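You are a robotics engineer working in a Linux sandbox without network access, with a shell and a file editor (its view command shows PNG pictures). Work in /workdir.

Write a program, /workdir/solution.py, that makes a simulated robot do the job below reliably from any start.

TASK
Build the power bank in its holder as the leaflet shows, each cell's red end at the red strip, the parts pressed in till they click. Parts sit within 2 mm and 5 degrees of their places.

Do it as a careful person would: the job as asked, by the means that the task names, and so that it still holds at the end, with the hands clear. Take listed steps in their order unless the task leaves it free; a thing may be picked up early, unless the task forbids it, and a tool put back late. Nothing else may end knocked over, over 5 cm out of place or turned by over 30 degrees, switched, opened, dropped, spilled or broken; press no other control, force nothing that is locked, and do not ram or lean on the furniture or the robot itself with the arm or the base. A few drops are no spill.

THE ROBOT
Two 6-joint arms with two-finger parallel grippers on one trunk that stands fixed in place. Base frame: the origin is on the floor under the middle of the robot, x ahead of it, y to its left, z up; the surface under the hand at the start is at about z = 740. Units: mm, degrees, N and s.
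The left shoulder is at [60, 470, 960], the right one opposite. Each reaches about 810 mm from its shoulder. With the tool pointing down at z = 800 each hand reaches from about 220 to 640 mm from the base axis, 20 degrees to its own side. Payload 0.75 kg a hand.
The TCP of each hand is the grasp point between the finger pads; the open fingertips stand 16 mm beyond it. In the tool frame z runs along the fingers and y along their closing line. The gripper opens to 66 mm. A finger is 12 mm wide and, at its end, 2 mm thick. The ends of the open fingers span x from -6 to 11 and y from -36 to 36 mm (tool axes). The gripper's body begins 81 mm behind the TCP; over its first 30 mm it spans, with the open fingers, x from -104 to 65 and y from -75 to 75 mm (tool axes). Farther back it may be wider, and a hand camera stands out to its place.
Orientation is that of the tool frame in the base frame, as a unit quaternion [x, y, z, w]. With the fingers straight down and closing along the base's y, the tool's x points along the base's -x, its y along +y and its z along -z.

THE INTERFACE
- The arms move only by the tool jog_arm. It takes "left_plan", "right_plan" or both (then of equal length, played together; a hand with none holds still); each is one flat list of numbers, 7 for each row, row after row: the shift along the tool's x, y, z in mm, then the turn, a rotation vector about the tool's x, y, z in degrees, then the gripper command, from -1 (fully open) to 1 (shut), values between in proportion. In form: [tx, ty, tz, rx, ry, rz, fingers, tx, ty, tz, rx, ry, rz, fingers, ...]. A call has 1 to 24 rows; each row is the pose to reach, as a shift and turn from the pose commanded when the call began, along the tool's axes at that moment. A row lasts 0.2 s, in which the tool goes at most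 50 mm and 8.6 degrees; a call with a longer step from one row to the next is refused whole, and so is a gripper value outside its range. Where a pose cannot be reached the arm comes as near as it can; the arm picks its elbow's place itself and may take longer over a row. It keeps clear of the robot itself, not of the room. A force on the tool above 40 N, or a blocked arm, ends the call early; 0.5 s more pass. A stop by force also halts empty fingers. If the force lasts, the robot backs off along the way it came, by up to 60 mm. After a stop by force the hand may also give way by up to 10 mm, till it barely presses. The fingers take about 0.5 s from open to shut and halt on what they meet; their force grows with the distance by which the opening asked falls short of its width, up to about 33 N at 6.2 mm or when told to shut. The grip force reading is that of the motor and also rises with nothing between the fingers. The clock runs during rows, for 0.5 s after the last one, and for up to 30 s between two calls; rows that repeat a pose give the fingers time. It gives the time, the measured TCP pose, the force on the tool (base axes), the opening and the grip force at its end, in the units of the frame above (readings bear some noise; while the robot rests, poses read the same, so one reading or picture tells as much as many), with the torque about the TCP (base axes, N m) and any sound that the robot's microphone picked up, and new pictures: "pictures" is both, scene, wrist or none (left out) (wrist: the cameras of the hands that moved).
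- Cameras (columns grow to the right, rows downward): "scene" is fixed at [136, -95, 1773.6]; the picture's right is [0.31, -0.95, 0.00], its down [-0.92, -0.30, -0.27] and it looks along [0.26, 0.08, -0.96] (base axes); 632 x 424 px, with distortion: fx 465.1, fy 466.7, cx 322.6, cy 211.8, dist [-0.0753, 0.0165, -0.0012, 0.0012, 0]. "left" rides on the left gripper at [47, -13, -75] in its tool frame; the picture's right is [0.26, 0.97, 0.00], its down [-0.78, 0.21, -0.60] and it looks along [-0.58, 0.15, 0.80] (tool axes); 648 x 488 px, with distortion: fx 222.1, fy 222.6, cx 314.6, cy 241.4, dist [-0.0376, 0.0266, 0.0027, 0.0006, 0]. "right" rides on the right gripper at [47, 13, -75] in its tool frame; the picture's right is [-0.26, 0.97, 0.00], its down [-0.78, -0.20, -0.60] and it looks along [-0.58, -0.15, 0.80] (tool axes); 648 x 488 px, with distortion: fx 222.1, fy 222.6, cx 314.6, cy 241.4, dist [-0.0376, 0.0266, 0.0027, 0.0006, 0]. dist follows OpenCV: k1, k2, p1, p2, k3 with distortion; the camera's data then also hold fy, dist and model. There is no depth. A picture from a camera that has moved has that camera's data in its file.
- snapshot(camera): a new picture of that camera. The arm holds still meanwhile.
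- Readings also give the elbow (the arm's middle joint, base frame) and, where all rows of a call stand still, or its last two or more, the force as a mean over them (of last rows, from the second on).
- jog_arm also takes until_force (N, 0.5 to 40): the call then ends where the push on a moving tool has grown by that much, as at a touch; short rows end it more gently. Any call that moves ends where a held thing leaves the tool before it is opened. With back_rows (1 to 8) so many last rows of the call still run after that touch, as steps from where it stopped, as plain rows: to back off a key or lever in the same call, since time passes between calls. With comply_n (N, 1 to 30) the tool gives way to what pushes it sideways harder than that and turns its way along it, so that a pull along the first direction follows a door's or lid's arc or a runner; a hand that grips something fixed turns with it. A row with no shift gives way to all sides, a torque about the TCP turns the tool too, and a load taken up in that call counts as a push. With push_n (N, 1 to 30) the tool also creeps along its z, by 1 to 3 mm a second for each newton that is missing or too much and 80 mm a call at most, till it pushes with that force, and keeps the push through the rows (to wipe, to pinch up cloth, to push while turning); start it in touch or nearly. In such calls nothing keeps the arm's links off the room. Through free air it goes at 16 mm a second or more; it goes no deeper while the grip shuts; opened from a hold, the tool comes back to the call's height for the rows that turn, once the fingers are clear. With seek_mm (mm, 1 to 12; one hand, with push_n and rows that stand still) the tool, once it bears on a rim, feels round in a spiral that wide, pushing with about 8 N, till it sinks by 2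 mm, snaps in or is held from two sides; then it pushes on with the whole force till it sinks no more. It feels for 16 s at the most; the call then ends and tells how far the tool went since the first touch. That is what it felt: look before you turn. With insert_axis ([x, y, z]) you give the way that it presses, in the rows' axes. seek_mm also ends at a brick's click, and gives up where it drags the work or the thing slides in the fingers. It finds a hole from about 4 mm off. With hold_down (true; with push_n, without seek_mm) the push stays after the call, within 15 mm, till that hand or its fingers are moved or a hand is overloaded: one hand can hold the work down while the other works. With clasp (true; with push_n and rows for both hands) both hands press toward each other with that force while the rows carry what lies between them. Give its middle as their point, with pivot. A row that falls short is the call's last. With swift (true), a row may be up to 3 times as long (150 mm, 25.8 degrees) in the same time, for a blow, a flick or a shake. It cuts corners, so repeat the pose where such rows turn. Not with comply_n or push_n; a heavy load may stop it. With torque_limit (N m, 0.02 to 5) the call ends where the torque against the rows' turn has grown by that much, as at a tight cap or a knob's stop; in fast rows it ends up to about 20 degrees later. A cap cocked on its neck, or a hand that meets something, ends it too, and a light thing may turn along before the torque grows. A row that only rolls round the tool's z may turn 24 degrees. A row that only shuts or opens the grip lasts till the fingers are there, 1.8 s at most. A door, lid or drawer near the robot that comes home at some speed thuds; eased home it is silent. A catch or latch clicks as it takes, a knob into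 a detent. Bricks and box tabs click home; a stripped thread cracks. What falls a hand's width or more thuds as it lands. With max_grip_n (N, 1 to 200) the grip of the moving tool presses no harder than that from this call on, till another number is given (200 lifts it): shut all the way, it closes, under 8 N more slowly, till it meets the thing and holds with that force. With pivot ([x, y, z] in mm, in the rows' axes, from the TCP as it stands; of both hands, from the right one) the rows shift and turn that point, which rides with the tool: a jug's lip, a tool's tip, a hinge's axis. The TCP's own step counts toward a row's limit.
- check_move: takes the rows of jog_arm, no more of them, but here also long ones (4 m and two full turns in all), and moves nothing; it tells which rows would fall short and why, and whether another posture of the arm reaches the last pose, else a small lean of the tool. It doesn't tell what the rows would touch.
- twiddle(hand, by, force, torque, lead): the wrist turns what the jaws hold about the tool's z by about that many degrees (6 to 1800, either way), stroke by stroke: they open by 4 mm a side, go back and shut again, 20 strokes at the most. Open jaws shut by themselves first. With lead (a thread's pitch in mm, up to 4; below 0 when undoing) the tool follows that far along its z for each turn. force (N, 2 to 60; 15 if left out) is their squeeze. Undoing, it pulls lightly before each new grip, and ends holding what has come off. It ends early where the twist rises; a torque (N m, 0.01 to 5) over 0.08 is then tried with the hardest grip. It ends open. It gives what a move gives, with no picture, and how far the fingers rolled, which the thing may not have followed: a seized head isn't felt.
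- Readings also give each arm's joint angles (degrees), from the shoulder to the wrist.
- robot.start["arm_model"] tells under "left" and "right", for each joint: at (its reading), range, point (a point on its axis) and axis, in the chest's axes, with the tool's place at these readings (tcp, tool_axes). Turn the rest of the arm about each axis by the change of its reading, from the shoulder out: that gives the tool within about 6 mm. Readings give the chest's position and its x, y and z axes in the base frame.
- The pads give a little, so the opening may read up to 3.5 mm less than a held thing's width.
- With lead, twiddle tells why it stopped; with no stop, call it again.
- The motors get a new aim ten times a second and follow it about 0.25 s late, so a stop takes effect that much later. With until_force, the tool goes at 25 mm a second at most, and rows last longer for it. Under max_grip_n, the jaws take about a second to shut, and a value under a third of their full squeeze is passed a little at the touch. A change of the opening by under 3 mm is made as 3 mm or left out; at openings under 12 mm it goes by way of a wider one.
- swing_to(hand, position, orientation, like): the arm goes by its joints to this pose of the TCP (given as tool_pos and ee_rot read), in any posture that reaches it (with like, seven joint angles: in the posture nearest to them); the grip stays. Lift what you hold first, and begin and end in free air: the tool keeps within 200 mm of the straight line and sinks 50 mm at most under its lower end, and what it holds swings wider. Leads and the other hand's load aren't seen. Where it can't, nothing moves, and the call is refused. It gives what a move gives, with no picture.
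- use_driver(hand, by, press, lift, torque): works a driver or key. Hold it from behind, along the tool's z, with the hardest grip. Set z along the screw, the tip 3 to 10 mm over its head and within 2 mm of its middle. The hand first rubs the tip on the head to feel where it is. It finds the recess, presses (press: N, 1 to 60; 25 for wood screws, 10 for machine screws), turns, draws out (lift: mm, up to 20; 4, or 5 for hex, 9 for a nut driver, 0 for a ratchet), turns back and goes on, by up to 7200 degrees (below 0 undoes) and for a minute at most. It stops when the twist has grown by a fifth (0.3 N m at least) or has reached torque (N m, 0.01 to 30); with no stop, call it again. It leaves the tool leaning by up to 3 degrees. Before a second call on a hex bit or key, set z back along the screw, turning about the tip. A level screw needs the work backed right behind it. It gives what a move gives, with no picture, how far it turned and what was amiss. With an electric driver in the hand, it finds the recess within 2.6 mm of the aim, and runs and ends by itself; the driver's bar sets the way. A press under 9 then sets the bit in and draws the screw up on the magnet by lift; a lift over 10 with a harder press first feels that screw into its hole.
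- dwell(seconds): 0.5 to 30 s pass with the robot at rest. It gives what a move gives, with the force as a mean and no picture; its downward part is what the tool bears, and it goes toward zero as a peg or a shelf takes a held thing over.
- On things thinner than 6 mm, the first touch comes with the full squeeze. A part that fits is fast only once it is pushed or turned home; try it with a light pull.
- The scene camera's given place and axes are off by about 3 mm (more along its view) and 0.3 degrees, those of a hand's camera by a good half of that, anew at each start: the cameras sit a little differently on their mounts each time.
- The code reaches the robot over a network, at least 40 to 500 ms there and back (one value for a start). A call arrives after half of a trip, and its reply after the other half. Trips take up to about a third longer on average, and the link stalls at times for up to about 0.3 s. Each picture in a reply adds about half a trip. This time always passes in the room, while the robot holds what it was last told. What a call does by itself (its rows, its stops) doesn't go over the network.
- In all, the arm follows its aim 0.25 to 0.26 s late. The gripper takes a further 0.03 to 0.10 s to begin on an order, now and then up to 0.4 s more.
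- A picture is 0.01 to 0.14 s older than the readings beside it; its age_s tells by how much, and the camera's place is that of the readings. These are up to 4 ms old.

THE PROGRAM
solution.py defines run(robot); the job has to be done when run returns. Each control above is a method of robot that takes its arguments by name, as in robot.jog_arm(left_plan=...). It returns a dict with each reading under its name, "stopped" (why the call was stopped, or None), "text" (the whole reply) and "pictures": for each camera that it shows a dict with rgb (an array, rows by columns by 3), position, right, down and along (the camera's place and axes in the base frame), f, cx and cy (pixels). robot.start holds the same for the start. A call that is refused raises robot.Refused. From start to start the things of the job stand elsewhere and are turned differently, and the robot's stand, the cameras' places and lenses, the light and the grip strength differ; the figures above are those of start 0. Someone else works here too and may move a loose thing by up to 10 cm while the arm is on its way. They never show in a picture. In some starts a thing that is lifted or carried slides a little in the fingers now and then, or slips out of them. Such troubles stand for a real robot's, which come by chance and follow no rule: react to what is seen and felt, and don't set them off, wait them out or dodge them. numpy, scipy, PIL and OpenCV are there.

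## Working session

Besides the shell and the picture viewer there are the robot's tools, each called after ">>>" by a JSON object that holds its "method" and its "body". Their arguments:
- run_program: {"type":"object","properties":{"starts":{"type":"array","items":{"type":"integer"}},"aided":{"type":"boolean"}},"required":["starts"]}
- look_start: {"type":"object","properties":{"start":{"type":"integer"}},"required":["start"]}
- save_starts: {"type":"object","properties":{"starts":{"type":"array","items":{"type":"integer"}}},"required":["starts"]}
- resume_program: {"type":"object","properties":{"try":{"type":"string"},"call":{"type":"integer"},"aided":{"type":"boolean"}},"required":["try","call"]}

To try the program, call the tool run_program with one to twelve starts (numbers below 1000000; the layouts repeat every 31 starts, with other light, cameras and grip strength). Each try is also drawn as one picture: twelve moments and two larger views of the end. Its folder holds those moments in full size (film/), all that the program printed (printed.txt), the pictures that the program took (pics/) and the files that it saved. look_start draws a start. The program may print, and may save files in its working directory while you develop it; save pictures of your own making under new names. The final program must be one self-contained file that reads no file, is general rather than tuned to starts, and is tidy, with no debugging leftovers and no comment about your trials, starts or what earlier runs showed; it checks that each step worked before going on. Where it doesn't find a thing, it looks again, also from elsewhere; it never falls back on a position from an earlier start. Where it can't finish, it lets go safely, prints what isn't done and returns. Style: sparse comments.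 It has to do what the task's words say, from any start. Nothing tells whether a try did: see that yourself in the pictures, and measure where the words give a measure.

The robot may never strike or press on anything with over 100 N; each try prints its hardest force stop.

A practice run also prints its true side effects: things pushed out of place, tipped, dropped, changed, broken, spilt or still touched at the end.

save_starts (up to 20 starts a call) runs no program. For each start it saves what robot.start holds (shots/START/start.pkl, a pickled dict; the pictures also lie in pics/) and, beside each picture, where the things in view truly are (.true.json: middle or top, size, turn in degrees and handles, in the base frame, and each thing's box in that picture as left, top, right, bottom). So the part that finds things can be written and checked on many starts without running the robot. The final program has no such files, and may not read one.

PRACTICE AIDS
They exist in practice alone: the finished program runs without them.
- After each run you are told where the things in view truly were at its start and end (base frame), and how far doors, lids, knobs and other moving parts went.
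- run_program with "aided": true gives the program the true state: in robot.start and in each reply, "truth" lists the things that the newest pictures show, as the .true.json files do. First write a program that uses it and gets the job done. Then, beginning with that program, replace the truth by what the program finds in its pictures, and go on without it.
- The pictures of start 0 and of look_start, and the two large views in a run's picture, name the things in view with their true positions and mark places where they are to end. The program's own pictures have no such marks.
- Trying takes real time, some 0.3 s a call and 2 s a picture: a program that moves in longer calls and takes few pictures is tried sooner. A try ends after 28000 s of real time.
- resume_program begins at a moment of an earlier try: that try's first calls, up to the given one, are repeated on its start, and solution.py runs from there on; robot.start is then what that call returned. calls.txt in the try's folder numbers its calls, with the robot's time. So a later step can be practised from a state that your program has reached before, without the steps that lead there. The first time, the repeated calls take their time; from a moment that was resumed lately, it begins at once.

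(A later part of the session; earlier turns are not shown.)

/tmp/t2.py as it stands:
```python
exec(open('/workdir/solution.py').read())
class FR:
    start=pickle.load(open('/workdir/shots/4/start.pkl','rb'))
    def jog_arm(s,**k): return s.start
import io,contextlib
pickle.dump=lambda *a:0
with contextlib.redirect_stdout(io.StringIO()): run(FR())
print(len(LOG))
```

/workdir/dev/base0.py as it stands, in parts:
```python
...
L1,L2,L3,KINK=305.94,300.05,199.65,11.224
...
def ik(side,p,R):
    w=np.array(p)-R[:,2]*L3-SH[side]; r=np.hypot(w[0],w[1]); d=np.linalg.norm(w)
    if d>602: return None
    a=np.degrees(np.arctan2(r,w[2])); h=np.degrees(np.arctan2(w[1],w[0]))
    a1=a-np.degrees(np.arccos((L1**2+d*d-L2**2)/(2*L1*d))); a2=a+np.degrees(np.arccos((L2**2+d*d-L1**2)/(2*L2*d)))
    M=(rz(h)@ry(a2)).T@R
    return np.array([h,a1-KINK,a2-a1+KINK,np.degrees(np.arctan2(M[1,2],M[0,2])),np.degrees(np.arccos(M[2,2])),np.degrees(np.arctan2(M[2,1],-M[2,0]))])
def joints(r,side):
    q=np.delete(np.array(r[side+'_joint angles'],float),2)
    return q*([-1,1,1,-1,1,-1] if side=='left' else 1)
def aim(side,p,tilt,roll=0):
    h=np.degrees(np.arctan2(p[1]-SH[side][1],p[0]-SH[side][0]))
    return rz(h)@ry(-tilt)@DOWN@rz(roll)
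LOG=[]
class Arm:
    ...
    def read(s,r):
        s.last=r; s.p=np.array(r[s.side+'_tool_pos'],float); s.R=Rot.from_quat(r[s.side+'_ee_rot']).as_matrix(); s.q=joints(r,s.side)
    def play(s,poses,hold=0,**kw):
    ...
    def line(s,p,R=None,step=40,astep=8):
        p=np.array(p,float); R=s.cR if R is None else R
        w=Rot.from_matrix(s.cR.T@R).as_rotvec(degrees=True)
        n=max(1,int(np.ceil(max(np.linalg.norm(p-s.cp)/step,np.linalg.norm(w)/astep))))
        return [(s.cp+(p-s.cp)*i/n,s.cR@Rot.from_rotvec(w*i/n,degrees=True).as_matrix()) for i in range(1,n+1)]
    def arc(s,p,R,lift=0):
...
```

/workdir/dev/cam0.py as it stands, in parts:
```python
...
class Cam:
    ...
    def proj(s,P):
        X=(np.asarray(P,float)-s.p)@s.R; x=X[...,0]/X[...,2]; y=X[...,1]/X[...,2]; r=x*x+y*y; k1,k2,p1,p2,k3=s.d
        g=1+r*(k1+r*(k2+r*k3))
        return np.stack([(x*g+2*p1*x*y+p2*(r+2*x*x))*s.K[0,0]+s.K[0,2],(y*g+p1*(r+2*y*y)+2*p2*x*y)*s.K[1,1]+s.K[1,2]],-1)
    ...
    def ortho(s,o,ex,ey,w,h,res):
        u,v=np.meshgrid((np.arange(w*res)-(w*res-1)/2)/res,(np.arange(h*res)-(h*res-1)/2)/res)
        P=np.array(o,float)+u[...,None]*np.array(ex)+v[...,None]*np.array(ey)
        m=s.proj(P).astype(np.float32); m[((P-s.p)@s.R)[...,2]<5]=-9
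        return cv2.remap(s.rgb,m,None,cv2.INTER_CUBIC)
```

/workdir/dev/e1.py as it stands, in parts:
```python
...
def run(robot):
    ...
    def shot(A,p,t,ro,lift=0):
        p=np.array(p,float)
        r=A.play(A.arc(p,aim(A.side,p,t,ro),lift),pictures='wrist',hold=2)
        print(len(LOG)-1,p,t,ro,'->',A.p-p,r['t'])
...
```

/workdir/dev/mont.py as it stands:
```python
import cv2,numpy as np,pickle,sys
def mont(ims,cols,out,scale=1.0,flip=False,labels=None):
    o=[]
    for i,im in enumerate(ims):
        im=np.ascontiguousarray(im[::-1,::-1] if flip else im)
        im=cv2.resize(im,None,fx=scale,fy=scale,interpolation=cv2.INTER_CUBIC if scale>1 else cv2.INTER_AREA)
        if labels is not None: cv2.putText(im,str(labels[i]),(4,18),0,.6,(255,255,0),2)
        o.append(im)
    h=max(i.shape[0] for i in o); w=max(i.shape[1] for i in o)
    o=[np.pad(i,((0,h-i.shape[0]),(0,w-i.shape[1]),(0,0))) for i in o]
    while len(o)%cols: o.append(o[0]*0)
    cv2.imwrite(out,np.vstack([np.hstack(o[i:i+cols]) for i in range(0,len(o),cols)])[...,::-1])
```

```bash
cd /workdir; cat > /tmp/ba.py <<'E'
import sys; sys.path.insert(0,'/workdir/dev')
from mont import *; from cam0 import *
from scipy.optimize import least_squares
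from scipy.spatial.transform import Rotation as Rot
np.set_printoptions(precision=2,suppress=True,linewidth=200)
log=pickle.load(open('runs/006_start4/log.pkl','rb'))
g=lambda i:Cam(list(log[i]['pictures'].values())[0])
O=np.array([485,65,0.])
I=[32,33,34,35,36,38,39,40,41,42,43,45,73,74,75,76,78,79,80,72]
obs=[]
for i in I:
    c=g(i)
    for z,kind in ((758,'x'),(758,'d'),(744,'s')):
        im=c.ortho([485,65,z],[0,-1,0],[-1,0,0],260,140,4).astype(np.float32)
        if kind=='x': f=im[...,0]-im[...,1:].max(2)-2*np.abs(im[...,1]-im[...,2]); m=f>25
        else:
            f=im.min(2); f=f-cv2.medianBlur(f.astype(np.uint8),61); m=f>35
            if kind=='s': m=cv2.morphologyEx(m.astype(np.uint8),cv2.MORPH_CLOSE,np.ones((9,9)))>0
        n,lab,st,ce=cv2.connectedComponentsWithStats(m.astype(np.uint8))
        for k in range(1,n):
            w,h=st[k,2:4]/4; P=np.array([485-(ce[k,1]-279.5)/4,65-(ce[k,0]-519.5)/4,z]); q=P-O
            if kind=='x' and 6.3<w<9 and 6.3<h<9 and abs(q[0]-24)<9: lm=('x',int(round((76-q[1]-(6 if i<60 else -1))/22)))
            elif kind=='d' and 6.3<w<9 and 1<h<3.5 and abs(q[0]+24)<9: lm=('d',int(round((76-q[1]-(6 if i<60 else -1))/22)))
            elif kind=='s' and 5<w<9 and 5<h<9 and abs(w-h)<1 and abs(abs(q[0])-42)<10 and abs(abs(q[1])-106)<14: lm=('s',np.sign(q[0]),np.sign(q[1]))
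            else: continue
            obs.append((I.index(i),lm,c.proj(P)))
print([(I[j],sum(o[0]==j for o in obs)) for j in range(len(I))])
C=[g(i) for i in I]
def L(lm,x):
    if lm[0]=='s': return O+[lm[1]*x[0],lm[2]*x[1],x[2]]
    return O+[x[3] if lm[0]=='x' else -x[3],x[4]-22*lm[1],758]
def cams(x):
    out=[]
    for j,i in enumerate(I):
        c=Cam.__new__(Cam); c.__dict__.update(C[j].__dict__); d=x[5+6*j:11+6*j]; c.p=c.p+d[:3]; c.R=Rot.from_rotvec(d[3:],degrees=True).as_matrix()@c.R; out.append(c)
    return out
def f(x):
    cs=cams(x)
    return np.r_[np.concatenate([cs[j].proj(L(lm,x))-uv for j,lm,uv in obs]),x[5:]*np.tile([.02]*3+[.05]*3,len(I))]
s=least_squares(f,np.r_[42,106,744,24,76,np.zeros(6*len(I))],loss='soft_l1',f_scale=.3)
print(s.x[:5],np.median(np.abs(s.fun[:2*len(obs)])),np.sort(np.abs(s.fun[:2*len(obs)]))[-6:])
for j,i in enumerate(I): print(i,s.x[5+6*j:11+6*j])
pickle.dump({i:(c.p,c.R) for i,c in zip(I,cams(s.x))},open('/tmp/cams6.pkl','wb'))
E
python3 /tmp/ba.py
```

```text
[(32, 3), (33, 2), (34, 3), (35, 7), (36, 9), (38, 7), (39, 8), (40, 7), (41, 7), (42, 6), (43, 14), (45, 12), (73, 13), (74, 10), (75, 9), (76, 13), (78, 10), (79, 10), (80, 11), (72, 11)]
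[ 42.82 103.6  745.13  23.86  75.64] 0.06277967078935376 [0.33 0.36 0.39 0.41 0.93 5.33]
32 [ 1.59  1.83 -4.3   1.28 -0.97 -0.37]
33 [ 3.02  3.74 -2.39  0.93 -0.36  0.11]
34 [ 0.65  2.75 -4.14  2.33 -0.71 -0.25]
35 [ 0.3   3.56 -2.09  1.76 -0.19  0.12]
36 [-2.06  3.18 -1.85  1.6  -0.59  0.03]
38 [-0.01  0.26 -3.35  1.05 -0.86 -0.05]
39 [-1.24 -1.07 -3.01  1.64 -0.55  0.12]
40 [-2.49  0.19 -2.18  1.67 -0.55  0.06]
41 [ 3.1   1.25 -2.94  1.22 -0.66 -0.11]
42 [ 1.03  4.99 -0.19  0.76 -0.91 -0.25]
43 [-2.35  2.52 -1.54  1.46 -0.94 -0.18]
45 [-0.03 -1.37 -3.62  1.76 -0.69  0.1 ]
73 [-0.46  4.88  1.21  0.24  0.57 -2.81]
74 [-2.61  3.72  0.38 -0.06  0.24 -2.89]
75 [-1.63  1.67  0.42 -0.08  0.65 -2.78]
76 [-0.32  0.03  0.31  0.04  0.69 -2.78]
78 [ 3.24  3.6   1.61  0.29  0.5  -2.8 ]
79 [ 3.43  1.85  0.83  0.06  0.54 -2.82]
80 [ 1.97 -0.39  0.42  0.2   0.54 -2.84]
72 [ 0.95  4.95  0.94  0.17  0.3  -2.76]
```

```bash
cd /workdir; cat > dev/orth.py <<'E'
import sys; sys.path.insert(0,'/workdir/dev')
from mont import *; from cam0 import *
def grid(c,o,ex,ey,w,h,res,u0,v0,su=1,sv=1,gam=.55):
    im=c.ortho(o,ex,ey,w,h,res); im=(255*(im/255.)**gam).astype(np.uint8)
    for k in range(-300,300):
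        x=int(round(((k-u0)*su+w/2)*res-.5)); y=int(round(((k-v0)*sv+h/2)*res-.5)); l=12 if k%5==0 else 5
        if 0<=x<im.shape[1]:
            cv2.line(im,(x,0),(x,l),(255,255,0)); cv2.line(im,(x,im.shape[0]//2),(x,im.shape[0]//2+l//2),(255,255,0))
            if k%10==0: cv2.putText(im,str(k),(x-12,26),0,.45,(255,255,0))
        if 0<=y<im.shape[0]:
            cv2.line(im,(0,y),(l,y),(255,255,0)); cv2.line(im,(im.shape[1]//2,y),(im.shape[1]//2+l//2,y),(255,255,0))
            if k%10==0: cv2.putText(im,str(k),(14,y+4),0,.45,(255,255,0))
    return im
E
cat > /tmp/m.py <<'E'
import sys; sys.path.insert(0,'/workdir/dev')
from orth import *
log=pickle.load(open('runs/006_start4/log.pkl','rb')); P=pickle.load(open('/tmp/cams6.pkl','rb'))
def g(i):
    c=Cam(list(log[i]['pictures'].values())[0]); c.p,c.R=P[i]; c.p=c.p-[485,65,0]; print(i,c.p.round(1)); return c
ims=[grid(g(i),[0,-62,z],[0,-1,0],[-1,0,0],104,104,9,-62,0,-1,-1) for i,z in ((36,768),(40,768))]
mont(ims,2,'v/a.png')
E
python3 /tmp/m.py
```

```text
36 [ -3.6 -85.9 885.2]
40 [-29.1 -64.9 883.4]
```

View /workdir/v/a.png

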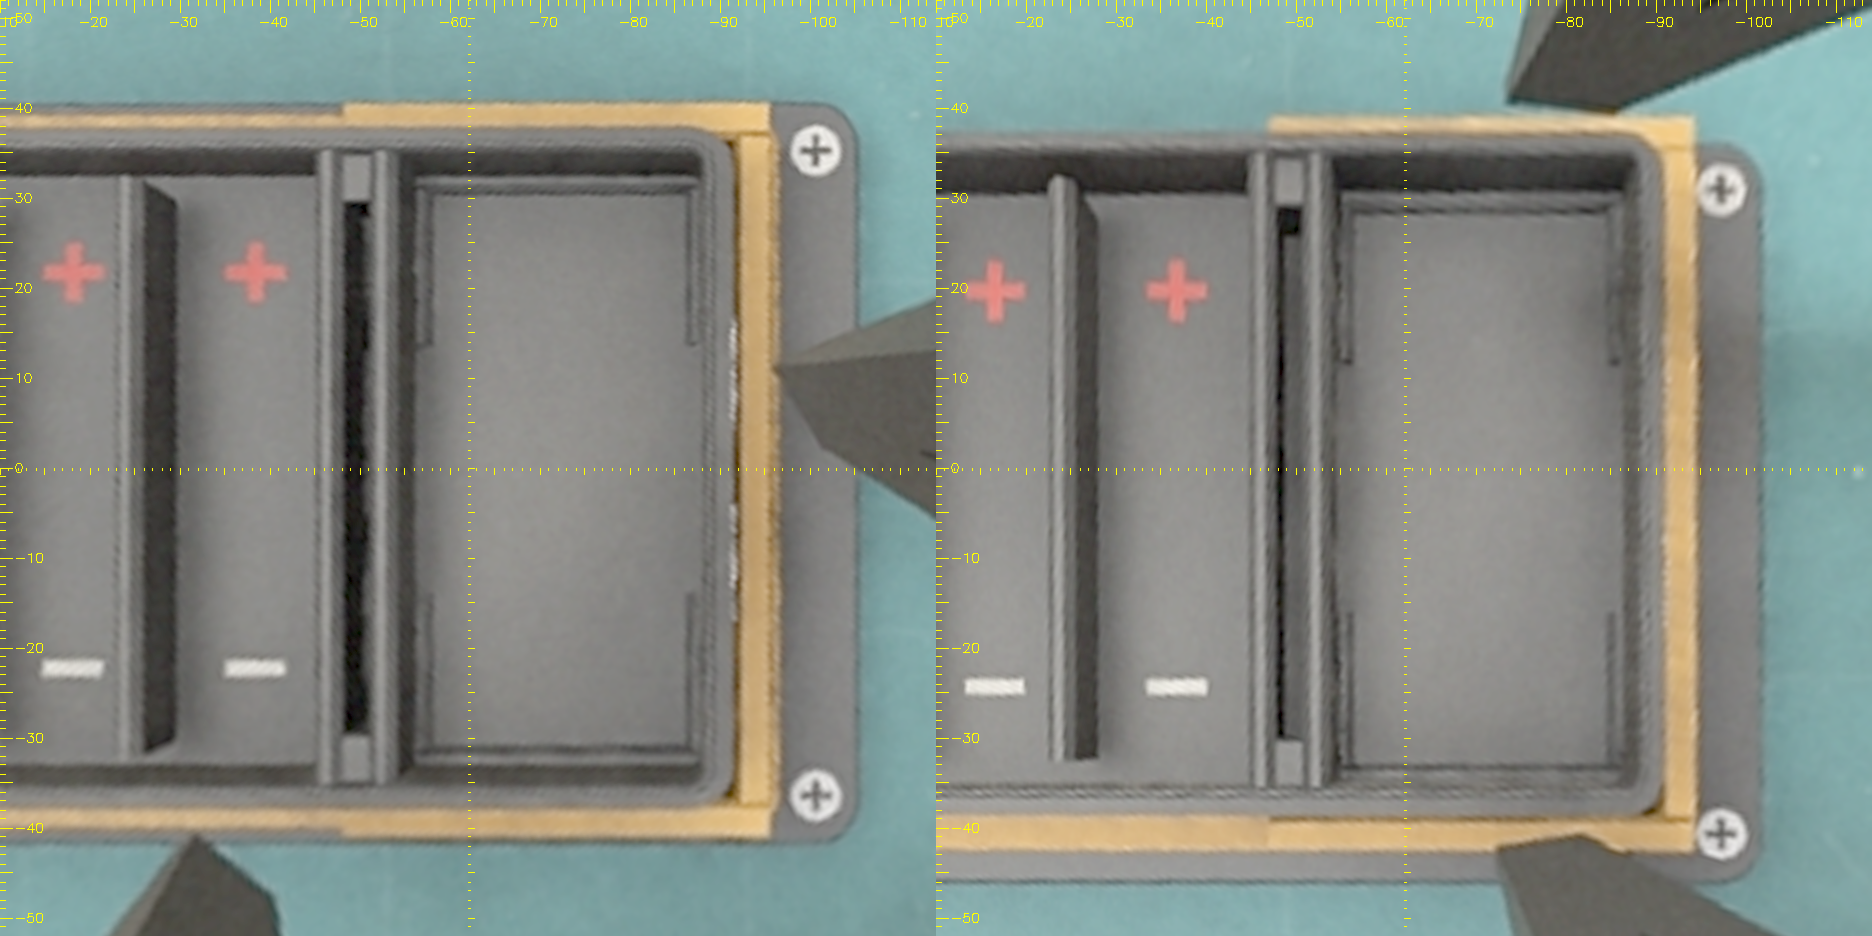

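```bash
cd /workdir; python3 - <<'E'
s=open('dev/base0.py').read()
old=s[s.index("    return np.array([h,a1-KINK"):s.index("def joints")]
new='''    k=1 if M[0,2]>=0 else -1
    return np.array([h,a1-KINK,a2-a1+KINK,np.degrees(np.arctan2(k*M[1,2],k*M[0,2])),k*np.degrees(np.arccos(M[2,2])),np.degrees(np.arctan2(k*M[2,1],-k*M[2,0]))])
'''
open('dev/base0.py','w').write(s.replace(old,new))
E
cat > dev/e1.py <<'E'
def run(robot):
    R=Arm(robot,'right'); L=Arm(robot,'left')
    def shot(A,p,t,ro,lift=0,pic='wrist'):
        p=np.array(p,float)
        r=A.play(A.arc(p,aim(A.side,p,t,ro),lift),pictures=pic,hold=2)
        print(len(LOG)-1,p,t,ro,'->',A.p-p,r['t'])
    shot(L,[330,400,1000],0,0); shot(R,[440,-180,860],0,0)
    for g in (-1,-.5,0,.4,.7,.9,1,-1):
        R.g=L.g=g
        R.play([(R.cp,R.cR)],hold=3,pictures='wrist'); print(len(LOG)-1,g,R.last['right_opening'],R.last['right_grip_force'])
    shot(R,[380,-120,900],65,170)
    shot(L,[470,30,880],15,0,pic='none')
    for ro in (-150,-120,-90,-60,-30,0,30,60,90,120,150):
        shot(L,[470,30,880],15,ro,pic='none'); LOG.append(dict(robot.snapshot(camera='right'),side='snap'))
    shot(L,[330,400,1000],0,0,pic='none')
    shot(R,[380,-200,900],20,100,pic='none')
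    shot(R,[470,0,800],25,0)
    p0=R.cp.copy()
    for ax in range(3):
        for d in list(range(1,9))+list(range(7,-9,-1))+list(range(-7,1)):
            p=p0.copy(); p[ax]+=d*1.5
            R.play([(p,R.cR)],pictures='wrist' if d%2==0 else 'none')
    LOG.append(dict(robot.dwell(seconds=10),side='dwell'))
    LOG.append(dict(robot.snapshot(camera='right'),side='snap'))
    shot(R,[470,0,850],25,0)
    R.g=1
    shot(R,[600,-180,850],15,0); shot(R,[600,-180,780],15,0)
    r=R.play(R.line([600,-180,730],step=5),until_force=6,pictures='wrist'); print(r['text'])
    r=R.play([(R.cp,R.cR)],hold=9,push_n=20,pictures='wrist'); print(r['text'])
    r=R.play([(R.cp,R.cR)],hold=2,pictures='wrist'); print(r['text'])
    pickle.dump(LOG,open('log.pkl','wb'))
E
cat dev/base0.py dev/e1.py > solution.py; cd /tmp; sed -i 's/    def jog_arm(s,\*\*k): return s.start/    def jog_arm(s,**k): return s.start\n    snapshot=dwell=jog_arm/' t2.py; python3 /tmp/t2.py
```

```text
142
```

>>> {"method": "run_program", "body": {"starts": [4]}}

```text
start 4: the program ran to its end; ended at 207 s after 142 calls; force stops 1, the hardest at 40 N; side effects: none; picture: runs/007_start4/film.png
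truly, at the start (base frame, mm): red contact strip middle [578.0, 300.0, 754.0], turned -90.0 degrees; white contact strip middle [532.0, 300.0, 754.0], turned -90.0 degrees; protection board middle [516.0, -134.0, 754.0], turned -88.0 degrees; round cell middle [331.0, 357.0, 757.0], turned -126.0 degrees; round cell middle [270.0, 395.0, 749.0], turned 2.0 degrees; round cell middle [296.0, 255.0, 753.0], turned -65.0 degrees; round cell middle [489.0, 370.0, 756.0], turned -39.0 degrees; round cell middle [453.0, 300.0, 755.0], turned -90.0 degrees; round cell middle [435.0, 204.0, 754.0], turned 168.0 degrees; charger board middle [493.0, -219.0, 759.0], turned -91.0 degrees; charge gauge middle [390.0, 98.0, 745.0], turned 4.0 degrees; power button middle [583.0, -81.0, 744.0], turned -124.0 degrees; torch module middle [370.0, -163.0, 751.0], turned 30.0 degrees; upper shell middle [312.0, 98.0, 767.0], turned -92.0 degrees; parts board middle [446.0, -173.0, 747.0], turned -88.0 degrees; lower shell middle [485.0, 65.0, 762.0], turned -90.0 degrees
truly, at the end (base frame, mm): red contact strip middle [578.0, 300.0, 754.0], turned -90.0 degrees; white contact strip middle [532.0, 300.0, 754.0], turned -90.0 degrees; protection board middle [516.0, -134.0, 754.0], turned -88.0 degrees; round cell middle [331.0, 357.0, 757.0], turned -126.0 degrees; round cell middle [270.0, 395.0, 749.0], turned 2.0 degrees; round cell middle [296.0, 255.0, 753.0], turned -65.0 degrees; round cell middle [489.0, 370.0, 756.0], turned -39.0 degrees; round cell middle [453.0, 300.0, 755.0], turned -90.0 degrees; round cell middle [435.0, 204.0, 754.0], turned 168.0 degrees; charger board middle [493.0, -219.0, 759.0], turned -91.0 degrees; charge gauge middle [390.0, 98.0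, 745.0], turned 4.0 degrees; power button middle [583.0, -81.0, 744.0], turned -124.0 degrees; torch module middle [370.0, -163.0, 751.0], turned 30.0 degrees; upper shell middle [312.0, 98.0, 767.0], turned -92.0 degrees; parts board middle [446.0, -173.0, 747.0], turned -88.0 degrees; thumb nut middle [400.0, 445.0, 758.0], turned -90.0 degrees
oint angles: [28.1, 58.3, 0.0, 54.9, 0.9, 51.4, -0.3]
right_elbow: [313.0, -335.1, 1066.9]
right joints allow a turn about the tool's z of: [170.0, -170.0]
chest position: [-0.1, -0.1, 959.9]
chest axes: [[1.0, 0.0, 0.0002], [0.0, 1.0, 0.0], [-0.0002, 0.0, 1.0]]
stopped in row 8 (right hand): the force on the tool changed by as much as was asked; the commanded pose now lies on the row's line, as far along as the tool got
STOP stopped in row 5 (right hand): the force on the tool passed its limit at 40 N (the readings are from after the stop); the commanded pose is now the measured one []
t: 205.5
left_tool_pos: [329.4, 399.0, 1000.4]
left_ee_rot: [0.127, 0.992, -0.001, 0.004]
left_wrist_force: [-0.1, -0.6, -0.4]
left_mean force: [-0.12, 0.42, -0.39]
left_ft_torque: [-0.02, 0.01, -0.03]
left_opening: 66.1
left_grip_force: 0.0
left_joint angles: [14.8, -14.1, 0.0, 116.7, 0.0, 77.1, 0.1]
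left_elbow: [45.0, 474.0, 1264.9]
right_tool_pos: [604.4, -172.9, 756.7]
right_ee_rot: [-0.241, 0.961, 0.039, 0.128]
right_wrist_force: [3.0, 2.8, -0.3]
right_mean force: [-15.9, -8.92, 9.57]
right_ft_torque: [0.04, 0.12, -0.02]
right_opening: 0.0
right_grip_force: 0.1
right_joint angles: [28.4, 59.5, 0.0, 52.3, 0.9, 52.8, -0.3]
right_elbow: [314.0, -333.1, 1061.1]
right joints allow a turn about the tool's z of: [170.0, -170.0]
chest position: [0.0, -0.1, 959.9]
chest axes: [[1.0, 0.0001, 0.0], [-0.0001, 1.0, 0.0], [0.0, 0.0, 1.0]]
stops so far: 1, the hardest at 40 N
stopped in row 5 (right hand): the force on the tool passed its limit at 40 N (the readings are from after the stop); the commanded pose is now the measured one
t: 207.1
left_tool_pos: [329.4, 398.9, 1000.4]
left_ee_rot: [0.128, 0.992, -0.001, 0.004]
left_wrist_force: [0.3, 0.8, 0.2]
left_mean force: [0.04, -0.04, 0.15]
left_ft_torque: [0.01, -0.03, -0.01]
left_opening: 66.1
left_grip_force: 0.1
left_joint angles: [14.8, -14.1, 0.0, 116.7, 0.0, 77.1, 0.1]
left_elbow: [45.0, 474.0, 1264.9]
right_tool_pos: [604.4, -173.1, 756.6]
right_ee_rot: [-0.241, 0.961, 0.039, 0.128]
right_wrist_force: [5.2, 3.8, -0.3]
right_mean force: [5.07, 3.35, 0.33]
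right_ft_torque: [-0.06, 0.14, 0.04]
right_opening: 0.0
right_grip_force: 0.2
right_joint angles: [28.4, 59.5, 0.0, 52.3, 0.9, 52.8, -0.3]
right_elbow: [314.0, -333.1, 1061.1]
right joints allow a turn about the tool's z of: [170.0, -170.0]
chest position: [0.0, -0.1, 959.9]
chest axes: [[1.0, 0.0, 0.0], [0.0, 1.0, 0.0], [0.0, 0.0, 1.0]]
stops so far: 1, the hardest at 40 N
```

```bash
cd /workdir; head -26 runs/007_start4/printed.txt; cat > /tmp/t.py <<'E'
exec(open('/workdir/dev/base0.py').read())
np.set_printoptions(precision=2,suppress=True,linewidth=200)
log=pickle.load(open('runs/007_start4/log.pkl','rb'))
i0=[i for i,r in enumerate(log) if r['side']=='right' and np.allclose(r['cp'],[470,0,800])][0]
for i in list(range(i0,i0+26))+list(range(i0+33,i0+58,1))+list(range(i0+65,i0+90,1))+list(range(i0+96,len(log))):
    r=log[i]
    if 'cp' not in r: print(i,np.array(r.get('right_tool_pos',0))-[470,0,800]); continue
    s=r['side']; qc=ik(s,r['cp'],r['cR']); q=joints(r,s)
    print(i,r['cp']-[470,0,800],np.array(r[s+'_tool_pos'])-[470,0,800],q-qc,r[s+'_wrist_force'])
E
python3 /tmp/t.py
```

```text
0 [ 330.  400. 1000.] 0 0 -> [-0.5 -5.3  0.2] 1.7
1 [ 440. -180.  860.] 0 0 -> [0.9 0.9 4.9] 4.1
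2 -1 66.1 0.1
3 -0.5 50.1 0.0
4 0 33.0 0.2
5 0.4 19.9 0.0
6 0.7 10.1 0.0
7 0.9 3.9 0.2
8 1 0.0 25.7
9 -1 65.8 0.0
10 [ 380. -120.  900.] 65 170 -> [ 2.1 -0.1 -1.8] 26.0
11 [470.  30. 880.] 15 0 -> [ 2.   3.2 -1.9] 29.6
12 [470.  30. 880.] 15 -150 -> [ 2.8  2.5 -3.3] 34.6
14 [470.  30. 880.] 15 -120 -> [ 2.4  3.2 -3.7] 37.2
16 [470.  30. 880.] 15 -90 -> [ 1.5  2.7 -4.6] 39.7
18 [470.  30. 880.] 15 -60 -> [ 1.6  3.1 -4.7] 42.2
20 [470.  30. 880.] 15 -30 -> [ 2.3  1.9 -3.3] 44.8
22 [470.  30. 880.] 15 0 -> [ 2.9  1.8 -3.2] 47.3
24 [470.  30. 880.] 15 30 -> [ 1.3  3.6 -5.5] 49.9
26 [470.  30. 880.] 15 60 -> [ 1.4  3.2 -4.5] 52.4
28 [470.  30. 880.] 15 90 -> [ 2.1  2.9 -4.3] 54.9
30 [470.  30. 880.] 15 120 -> [ 1.5  3.3 -4.9] 57.5
32 [470.  30. 880.] 15 150 -> [ 2.2  1.6 -3.9] 60.0
35 [ 330.  400. 1000.] 0 0 -> [ 1.1 -3.8 -0.4] 67.2
36 [ 380. -200.  900.] 20 100 -> [-7.   0.9 -4.8] 70.5
37 [470.   0. 800.] 25 0 -> [ 1.4 -1.   1.8] 74.5
37 [ 0. -0. -0.] [ 1.4 -1.   1.8] [-0.2   0.02 -0.51  0.1   0.89  0.4 ] [-10.1, -12.0, 2.2]
38 [ 1.5 -0.  -0. ] [ 1.1 -0.4  0.9] [-0.08  0.01 -0.3   0.12  0.69  0.27] [-10.3, -10.5, 2.3]
39 [ 3. -0. -0.] [1.7 1.1 0.6] [ 0.14  0.1  -0.29  0.24  0.48  0.14] [-10.4, -10.9, 2.7]
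40 [ 4.5 -0.  -0. ] [2.7 2.4 1.7] [ 0.16 -0.01 -0.47  0.27  0.57  0.2 ] [-11.6, -11.3, 2.2]
41 [ 6. -0. -0.] [3.6 2.9 1.4] [ 0.28  0.18 -0.64  0.09  0.76  0.37] [-11.3, -11.6, 3.2]
42 [ 7.5 -0.  -0. ] [4.3 3.1 2. ] [ 0.39 -0.04 -0.51  0.02  0.75  0.33] [-11.0, -11.5, 1.7]
43 [ 9. -0. -0.] [5.7 4.  2.3] [ 0.51  0.14 -0.78 -0.06  0.94  0.49] [-11.5, -11.7, 2.0]
44 [10.5 -0.  -0. ] [7.8 3.5 2.8] [ 0.43  0.02 -0.75 -0.13  0.92  0.45] [-10.6, -12.7, 3.0]
45 [12. -0. -0.] [8.9 3.3 2.2] [ 0.45  0.   -0.6  -0.1   0.8   0.41] [-9.7, -10.3, 2.6]
46 [10.5 -0.  -0. ] [9.2 3.1 2.2] [ 0.33  0.22 -1.05 -0.03  1.02  0.25] [-5.0, -4.7, 1.0]
47 [ 9. -0. -0.] [9.3 3.4 2.3] [ 0.11  0.44 -1.38  0.04  1.04 -0.01] [2.4, 3.0, 1.6]
48 [ 7.5 -0.  -0. ] [ 8.3  1.9 -0.6] [-0.01  0.66 -1.31  0.12  0.95 -0.17] [7.4, 7.3, -0.4]
49 [ 6. -0. -0.] [ 7.8  1.1 -1.9] [-0.12  0.88 -1.34  0.09  0.86 -0.23] [7.6, 7.5, -1.0]
50 [ 4.5 -0.  -0. ] [ 5.8 -1.  -6.5] [-0.24  0.99 -0.97  0.17  0.67 -0.3 ] [9.9, 10.3, -3.4]
51 [ 3. -0. -0.] [ 5.7 -1.3 -6.9] [-0.36  1.2  -1.29  0.24  0.78 -0.36] [10.5, 9.4, -1.8]
52 [ 1.5 -0.  -0. ] [ 4.  -3.2 -9.9] [-0.38  1.41 -1.    0.22  0.59 -0.43] [12.0, 11.2, -3.6]
53 [ 0. -0. -0.] [  2.4  -4.6 -11.3] [-0.5   1.42 -0.81  0.2   0.59 -0.4 ] [12.3, 12.8, -4.8]
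54 [-1.5 -0.  -0. ] [  1.6  -3.9 -11.4] [-0.52  1.62 -1.12  0.28  0.7  -0.47] [12.7, 12.2, -4.5]
55 [-3. -0. -0.] [ -0.9  -3.1 -11.2] [-0.34  1.53 -0.93  0.16  0.6  -0.34] [11.6, 11.2, -5.1]
56 [-4.5 -0.  -0. ] [ -2.4  -2.7 -10.8] [-0.36  1.53 -1.03  0.14  0.7  -0.32] [12.0, 13.4, -4.9]
57 [-6. -0. -0.] [ -3.8  -2.8 -10.4] [-0.38  1.53 -1.12  0.22  0.79 -0.39] [11.8, 12.3, -4.6]
58 [-7.5 -0.  -0. ] [ -5.2  -2.9 -11.2] [-0.41  1.63 -1.12  0.21  0.69 -0.37] [12.4, 13.0, -4.3]
59 [-9. -0. -0.] [ -6.6  -2.9 -10.8] [-0.43  1.52 -1.11  0.19  0.78 -0.34] [12.0, 13.2, -4.6]
60 [-10.5  -0.   -0. ] [ -8.2  -3.3 -10.4] [-0.45  1.42 -0.99  0.18  0.67 -0.32] [12.7, 11.9, -5.3]
61 [-12.  -0.  -0.] [ -9.3  -3.6 -10.2] [-0.48  1.41 -0.97  0.26  0.76 -0.4 ] [11.7, 11.7, -5.6]
62 [-10.5  -0.   -0. ] [ -9.4  -3.5 -10.1] [-0.35  1.12 -0.59  0.08  0.57 -0.22] [8.5, 9.2, -5.8]
70 [ 0.   1.5 -0. ] [-2.9  3.3  1.6] [ 0.29 -0.12 -0.14 -0.03  0.56  0.25] [-11.2, -11.9, 2.7]
71 [ 0.  3. -0.] [-1.9  4.9  1.5] [ 0.19  0.04 -0.46  0.04  0.72  0.11] [-10.8, -12.2, 2.1]
72 [ 0.   4.5 -0. ] [-1.   5.6  1.3] [ 0.09 -0.   -0.38  0.1   0.58 -0.04] [-9.8, -12.4, 1.9]
73 [ 0.  6. -0.] [-0.7  5.6  1.4] [-0.02 -0.25  0.1   0.17  0.34 -0.18] [-6.4, -8.8, 3.1]
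74 [ 0.   7.5 -0. ] [0.1 6.9 2.2] [-0.12 -0.19 -0.11  0.13  0.5  -0.32] [-11.2, -12.9, 2.9]
75 [ 0.  9. -0.] [1.  7.3 1.2] [-0.22 -0.14 -0.11  0.1   0.45 -0.16] [-9.4, -12.5, 3.1]
76 [ 0.  10.5 -0. ] [1.6 8.  1.5] [-0.32 -0.2  -0.01  0.16  0.4  -0.2 ] [-9.7, -12.1, 2.9]
77 [ 0. 12. -0.] [2.2 9.3 0.9] [-0.32 -0.05 -0.1   0.12  0.35 -0.14] [-10.3, -12.9, 2.6]
78 [ 0.  10.5 -0. ] [2.  9.8 0.8] [-0.12  0.2  -0.61  0.06  0.7   0.  ] [-1.8, -4.7, 1.1]
79 [ 0.  9. -0.] [ 2.  10.   0.5] [-0.02  0.46 -1.01 -0.    0.65  0.14] [5.4, 6.1, 0.8]
80 [ 0.   7.5 -0. ] [ 0.4  8.6 -2.5] [ 0.08  0.71 -1.01 -0.07  0.7   0.28] [6.4, 8.4, -0.2]
81 [ 0.  6. -0.] [-0.3  7.9 -3.8] [ 0.18  0.95 -1.2  -0.13  0.74  0.42] [6.3, 9.0, -1.4]
82 [ 0.   4.5 -0. ] [-1.2  7.1 -5.4] [ 0.29  1.2  -1.38 -0.1   0.88  0.46] [6.5, 11.0, -2.7]
83 [ 0.  3. -0.] [-2.3  6.  -7.9] [ 0.39  1.34 -1.36 -0.06  0.92  0.41] [10.2, 12.3, -3.5]
84 [ 0.   1.5 -0. ] [ -3.9   3.8 -11.2] [ 0.39  1.58 -1.14 -0.03  0.76  0.35] [11.2, 15.2, -5.3]
85 [ 0. -0. -0.] [ -4.1   2.  -11.8] [ 0.4   1.62 -1.01 -0.1   0.69  0.4 ] [11.0, 14.6, -4.5]
86 [ 0.  -1.5 -0. ] [ -4.3   0.7 -12.1] [ 0.4   1.55 -0.98 -0.07  0.53  0.35] [11.2, 14.8, -4.0]
87 [ 0. -3. -0.] [ -4.   -0.9 -10.8] [ 0.41  1.49 -0.94 -0.04  0.66  0.4 ] [11.1, 14.5, -5.9]
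88 [ 0.  -4.5 -0. ] [ -4.2  -2.1 -10.6] [ 0.42  1.42 -1.   -0.11  0.68  0.35] [10.5, 14.4, -4.6]
89 [ 0. -6. -0.] [ -3.7  -3.6 -10.4] [ 0.42  1.45 -1.06 -0.08  0.71  0.3 ] [9.8, 13.2, -5.2]
90 [ 0.  -7.5 -0. ] [ -3.9  -5.2 -11.1] [ 0.43  1.48 -1.01 -0.06  0.73  0.36] [11.4, 14.5, -4.5]
91 [ 0. -9. -0.] [ -3.9  -6.5 -10.4] [ 0.44  1.5  -1.05 -0.13  0.75  0.41] [11.5, 14.1, -4.5]
92 [  0.  -10.5  -0. ] [ -3.9  -8.  -10.8] [ 0.44  1.52 -1.1  -0.11  0.77  0.37] [11.0, 13.5, -4.7]
93 [  0. -12.  -0.] [ -3.9  -9.6 -10.5] [ 0.45  1.45 -1.04 -0.08  0.79  0.43] [10.4, 13.5, -4.8]
94 [  0.  -10.5  -0. ] [ -3.8  -9.7 -10.3] [ 0.34  1.22 -0.6  -0.01  0.57  0.27] [7.5, 8.7, -3.9]
102 [ 0.  -0.   1.5] [ 1.3 -2.6  1.5] [-0.3  -0.03 -0.09  0.1   0.42 -0.1 ] [-7.0, -9.4, 1.3]
103 [ 0. -0.  3.] [ 0.8 -2.   1.4] [-0.2   0.11 -0.06  0.1   0.35 -0.1 ] [-5.3, -7.0, 0.5]
104 [ 0.  -0.   4.5] [ 0.6 -2.   1.4] [-0.2   0.26 -0.03  0.1   0.18 -0.1 ] [-0.6, -1.0, -1.0]
105 [ 0. -0.  6.] [ 0.4 -2.2  1.3] [-0.2  0.4 -0.   0.1  0.1 -0.1] [2.3, 1.3, -1.7]
106 [ 0.  -0.   7.5] [-0.1 -2.7  0.9] [-0.2   0.54  0.03  0.1   0.13 -0.1 ] [3.9, 4.5, -3.2]
107 [ 0. -0.  9.] [-0.5 -3.2  0.7] [-0.2   0.69  0.06  0.1   0.25 -0.1 ] [1.8, 1.0, -3.3]
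108 [ 0.  -0.  10.5] [-1.  -3.6  0.6] [-0.1   0.83  0.1   0.1   0.27 -0.1 ] [1.7, -0.2, -3.5]
109 [ 0. -0. 12.] [-1.5 -3.7  0.8] [-0.1   0.97  0.04  0.1   0.3  -0.1 ] [0.1, -2.0, -3.8]
110 [ 0.  -0.  10.5] [-1.4 -3.5  1.2] [-0.1   0.83 -0.    0.1   0.47 -0.1 ] [2.4, 1.1, -3.1]
111 [ 0. -0.  9.] [-1.3 -3.2  1.5] [-0.1   0.69 -0.04  0.    0.55 -0.  ] [0.3, -1.3, -2.4]
112 [ 0.  -0.   7.5] [-1.1 -2.8  1.9] [-0.1   0.54 -0.17  0.    0.73 -0.  ] [-3.9, -5.7, 0.0]
113 [ 0. -0.  6.] [-0.6 -2.4  2.2] [-0.1  0.4 -0.2  0.   0.8 -0. ] [-5.8, -7.0, 1.2]
114 [ 0.  -0.   4.5] [-0.3 -1.9  2.6] [-0.1   0.26 -0.23  0.1   0.78 -0.  ] [-4.0, -4.7, 0.3]
115 [ 0. -0.  3.] [ 0.1 -1.3  3.1] [-0.1   0.11 -0.36  0.1   0.75 -0.  ] [-4.4, -5.0, 0.9]
116 [ 0.  -0.   1.5] [ 0.5 -0.8  3.3] [-0.1  -0.03 -0.39  0.1   0.72 -0.  ] [-2.9, -2.4, 2.1]
117 [ 0. -0. -0.] [ 1.  -0.4  3.7] [-0.1  -0.18 -0.41  0.1   0.69 -0.1 ] [-2.9, -4.3, 2.9]
118 [ 0.  -0.  -1.5] [1.5 0.4 3.8] [-0.1  -0.33 -0.44  0.1   0.57 -0.1 ] [-3.0, -3.7, 4.3]
119 [ 0. -0. -3.] [ 1.1 -0.3  1.3] [-0.1  -0.28 -0.46  0.1   0.74 -0.1 ] [-6.3, -6.7, 2.2]
120 [ 0.  -0.  -4.5] [ 1.   0.2 -1.1] [-0.1  -0.13 -0.48  0.1   0.7  -0.1 ] [-5.5, -6.7, 2.3]
121 [ 0. -0. -6.] [ 0.8  0.1 -3.1] [-0.1  -0.08 -0.5   0.1   0.77 -0.1 ] [-7.0, -7.9, 3.0]
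122 [ 0.  -0.  -7.5] [ 1.7  1.  -2.8] [-0.1  -0.23 -0.51  0.1   0.64 -0.1 ] [-2.8, -4.1, 3.4]
123 [ 0. -0. -9.] [ 1.8  1.2 -2.8] [-0.1  -0.38 -0.53  0.1   0.61 -0.1 ] [-2.3, -2.8, 3.4]
124 [  0.   -0.  -10.5] [ 1.5  1.2 -4.8] [-0.1  -0.33 -0.54  0.1   0.57 -0.1 ] [-1.1, -2.0, 2.4]
125 [  0.  -0. -12.] [ 1.5  1.  -6.6] [-0.1  -0.29 -0.55  0.1   0.64 -0.1 ] [-2.0, -2.4, 3.4]
126 [  0.   -0.  -10.5] [ 1.3  1.  -7.2] [-0.1  -0.03 -0.54  0.1   0.37 -0.1 ] [-1.2, -2.1, 2.1]
133 [ 0. -0. -0.] [-1.  -1.6 -9.1] [-0.    1.02 -0.41  0.1   0.39 -0.  ] [3.1, 2.4, -2.5]
134 [-1.2 -1.1 -7.2]
135 [-470    0 -800]
136 [-0. -0. 50.] [-3.3 -4.1 31.7] [-0.    1.4   0.58  0.    0.02 -0.  ] [0.0, -0.7, -6.2]
137 [ 130. -180.   50.] [ 128.8 -180.1   49.9] [-0.14 -0.11  0.24  0.7   0.07 -0.  ] [-14.5, -7.8, 0.5]
138 [ 130. -180.  -20.] [ 133.1 -177.2  -15.5] [-0.14  0.23 -1.25  0.9   0.52 -0.3 ] [2.8, 0.9, 3.5]
139 [ 132.1 -178.   -43.4] [ 132.1 -178.   -43.4] [ 0.02  0.01  0.05 -0.02  0.01  0.01] [3.6, 1.6, 1.8]
140 [ 134.4 -172.9  -43.3] [ 134.4 -172.9  -43.3] [ 0.   -0.   -0.05  0.03  0.02 -0.11] [3.0, 2.8, -0.3]
141 [ 134.4 -172.9  -43.3] [ 134.4 -173.1  -43.4] [ 0.   -0.   -0.05  0.03  0.02 -0.11] [5.2, 3.8, -0.3]
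```

```bash
cd /workdir
cat > /tmp/m.py <<'E'
import sys; sys.path.insert(0,'/workdir/dev')
from mont import *
log=pickle.load(open('runs/007_start4/log.pkl','rb'))
g=lambda i:(255*(log[i]['pictures']['right']['rgb']/255.)**.6).astype(np.uint8)
I=[2,4,6,13,17,19,23,25,29]
mont([g(i) for i in I],3,'v/a.png',1,False,I)
E
python3 /tmp/m.py
```

```text
(no output)
```

View /workdir/v/a.png

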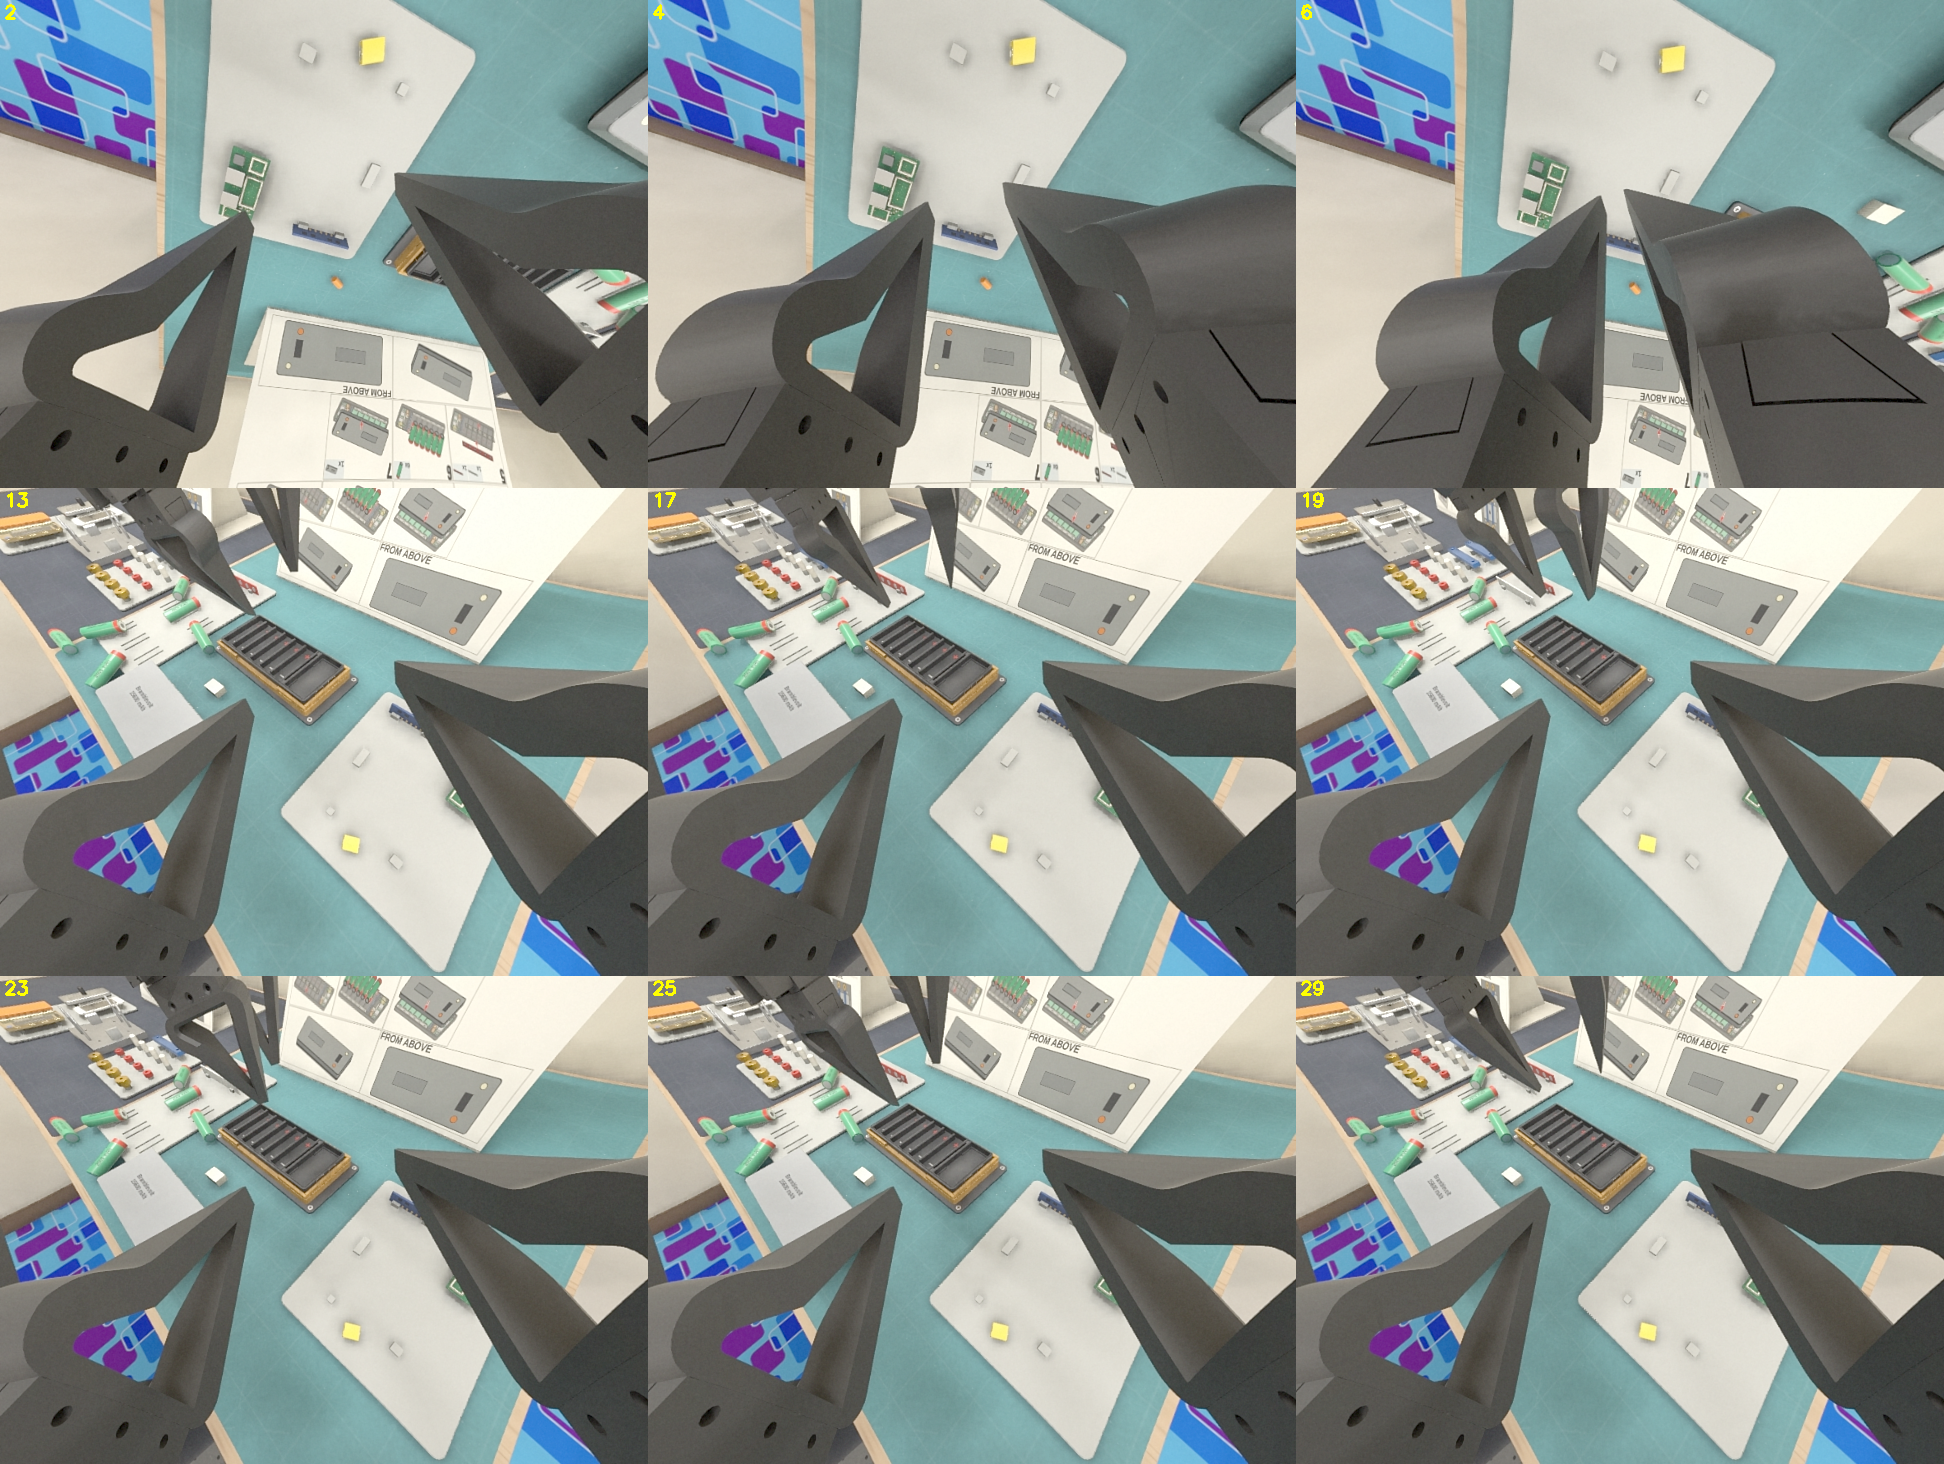

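```bash
cd /workdir; cat > /tmp/m.py <<'E'
import sys; sys.path.insert(0,'/workdir/dev')
from orth import *
from scipy.spatial.transform import Rotation as Rot
log=pickle.load(open('runs/007_start4/log.pkl','rb'))
acc={'left':[],'right':[]}
for lg in (log,pickle.load(open('runs/006_start4/log.pkl','rb'))):
  for r in lg:
    for c,p in r['pictures'].items():
        if c+'_ee_rot' in r:
            R=Rot.from_quat(r[c+'_ee_rot']).as_matrix(); C=np.c_[p['right'],p['down'],p['along']]
            acc[c].append(np.r_[R.T@(p['position']-r[c+'_tool_pos']),Rot.from_matrix(R.T@C).as_rotvec(degrees=True)])
for c in acc: print(c,np.mean(acc[c],0).round(3),np.std(acc[c],0).round(2))
m=np.mean(acc['right'],0)
def g(i):
    c=Cam(log[i]['pictures']['right']); c.p=m[:3]; c.R=Rot.from_rotvec(m[3:],degrees=True).as_matrix(); return c
ims=[grid(g(i),[5,y,-25],[1,0,0],[0,0,1],80,100,7,5,-25,gam=.5) for i,y in ((13,-33),(13,33),(4,-16.5))]
mont(ims,3,'v/a.png')
E
python3 /tmp/m.py
```

```text
left [ 47.081 -12.48  -75.456 -31.173 -23.963  72.406] [0.68 0.61 0.24 0.05 0.05 0.05]
right [ 46.97   12.461 -76.135 -25.712 -33.354 100.766] [0.33 0.23 0.17 0.07 0.06 0.05]
```

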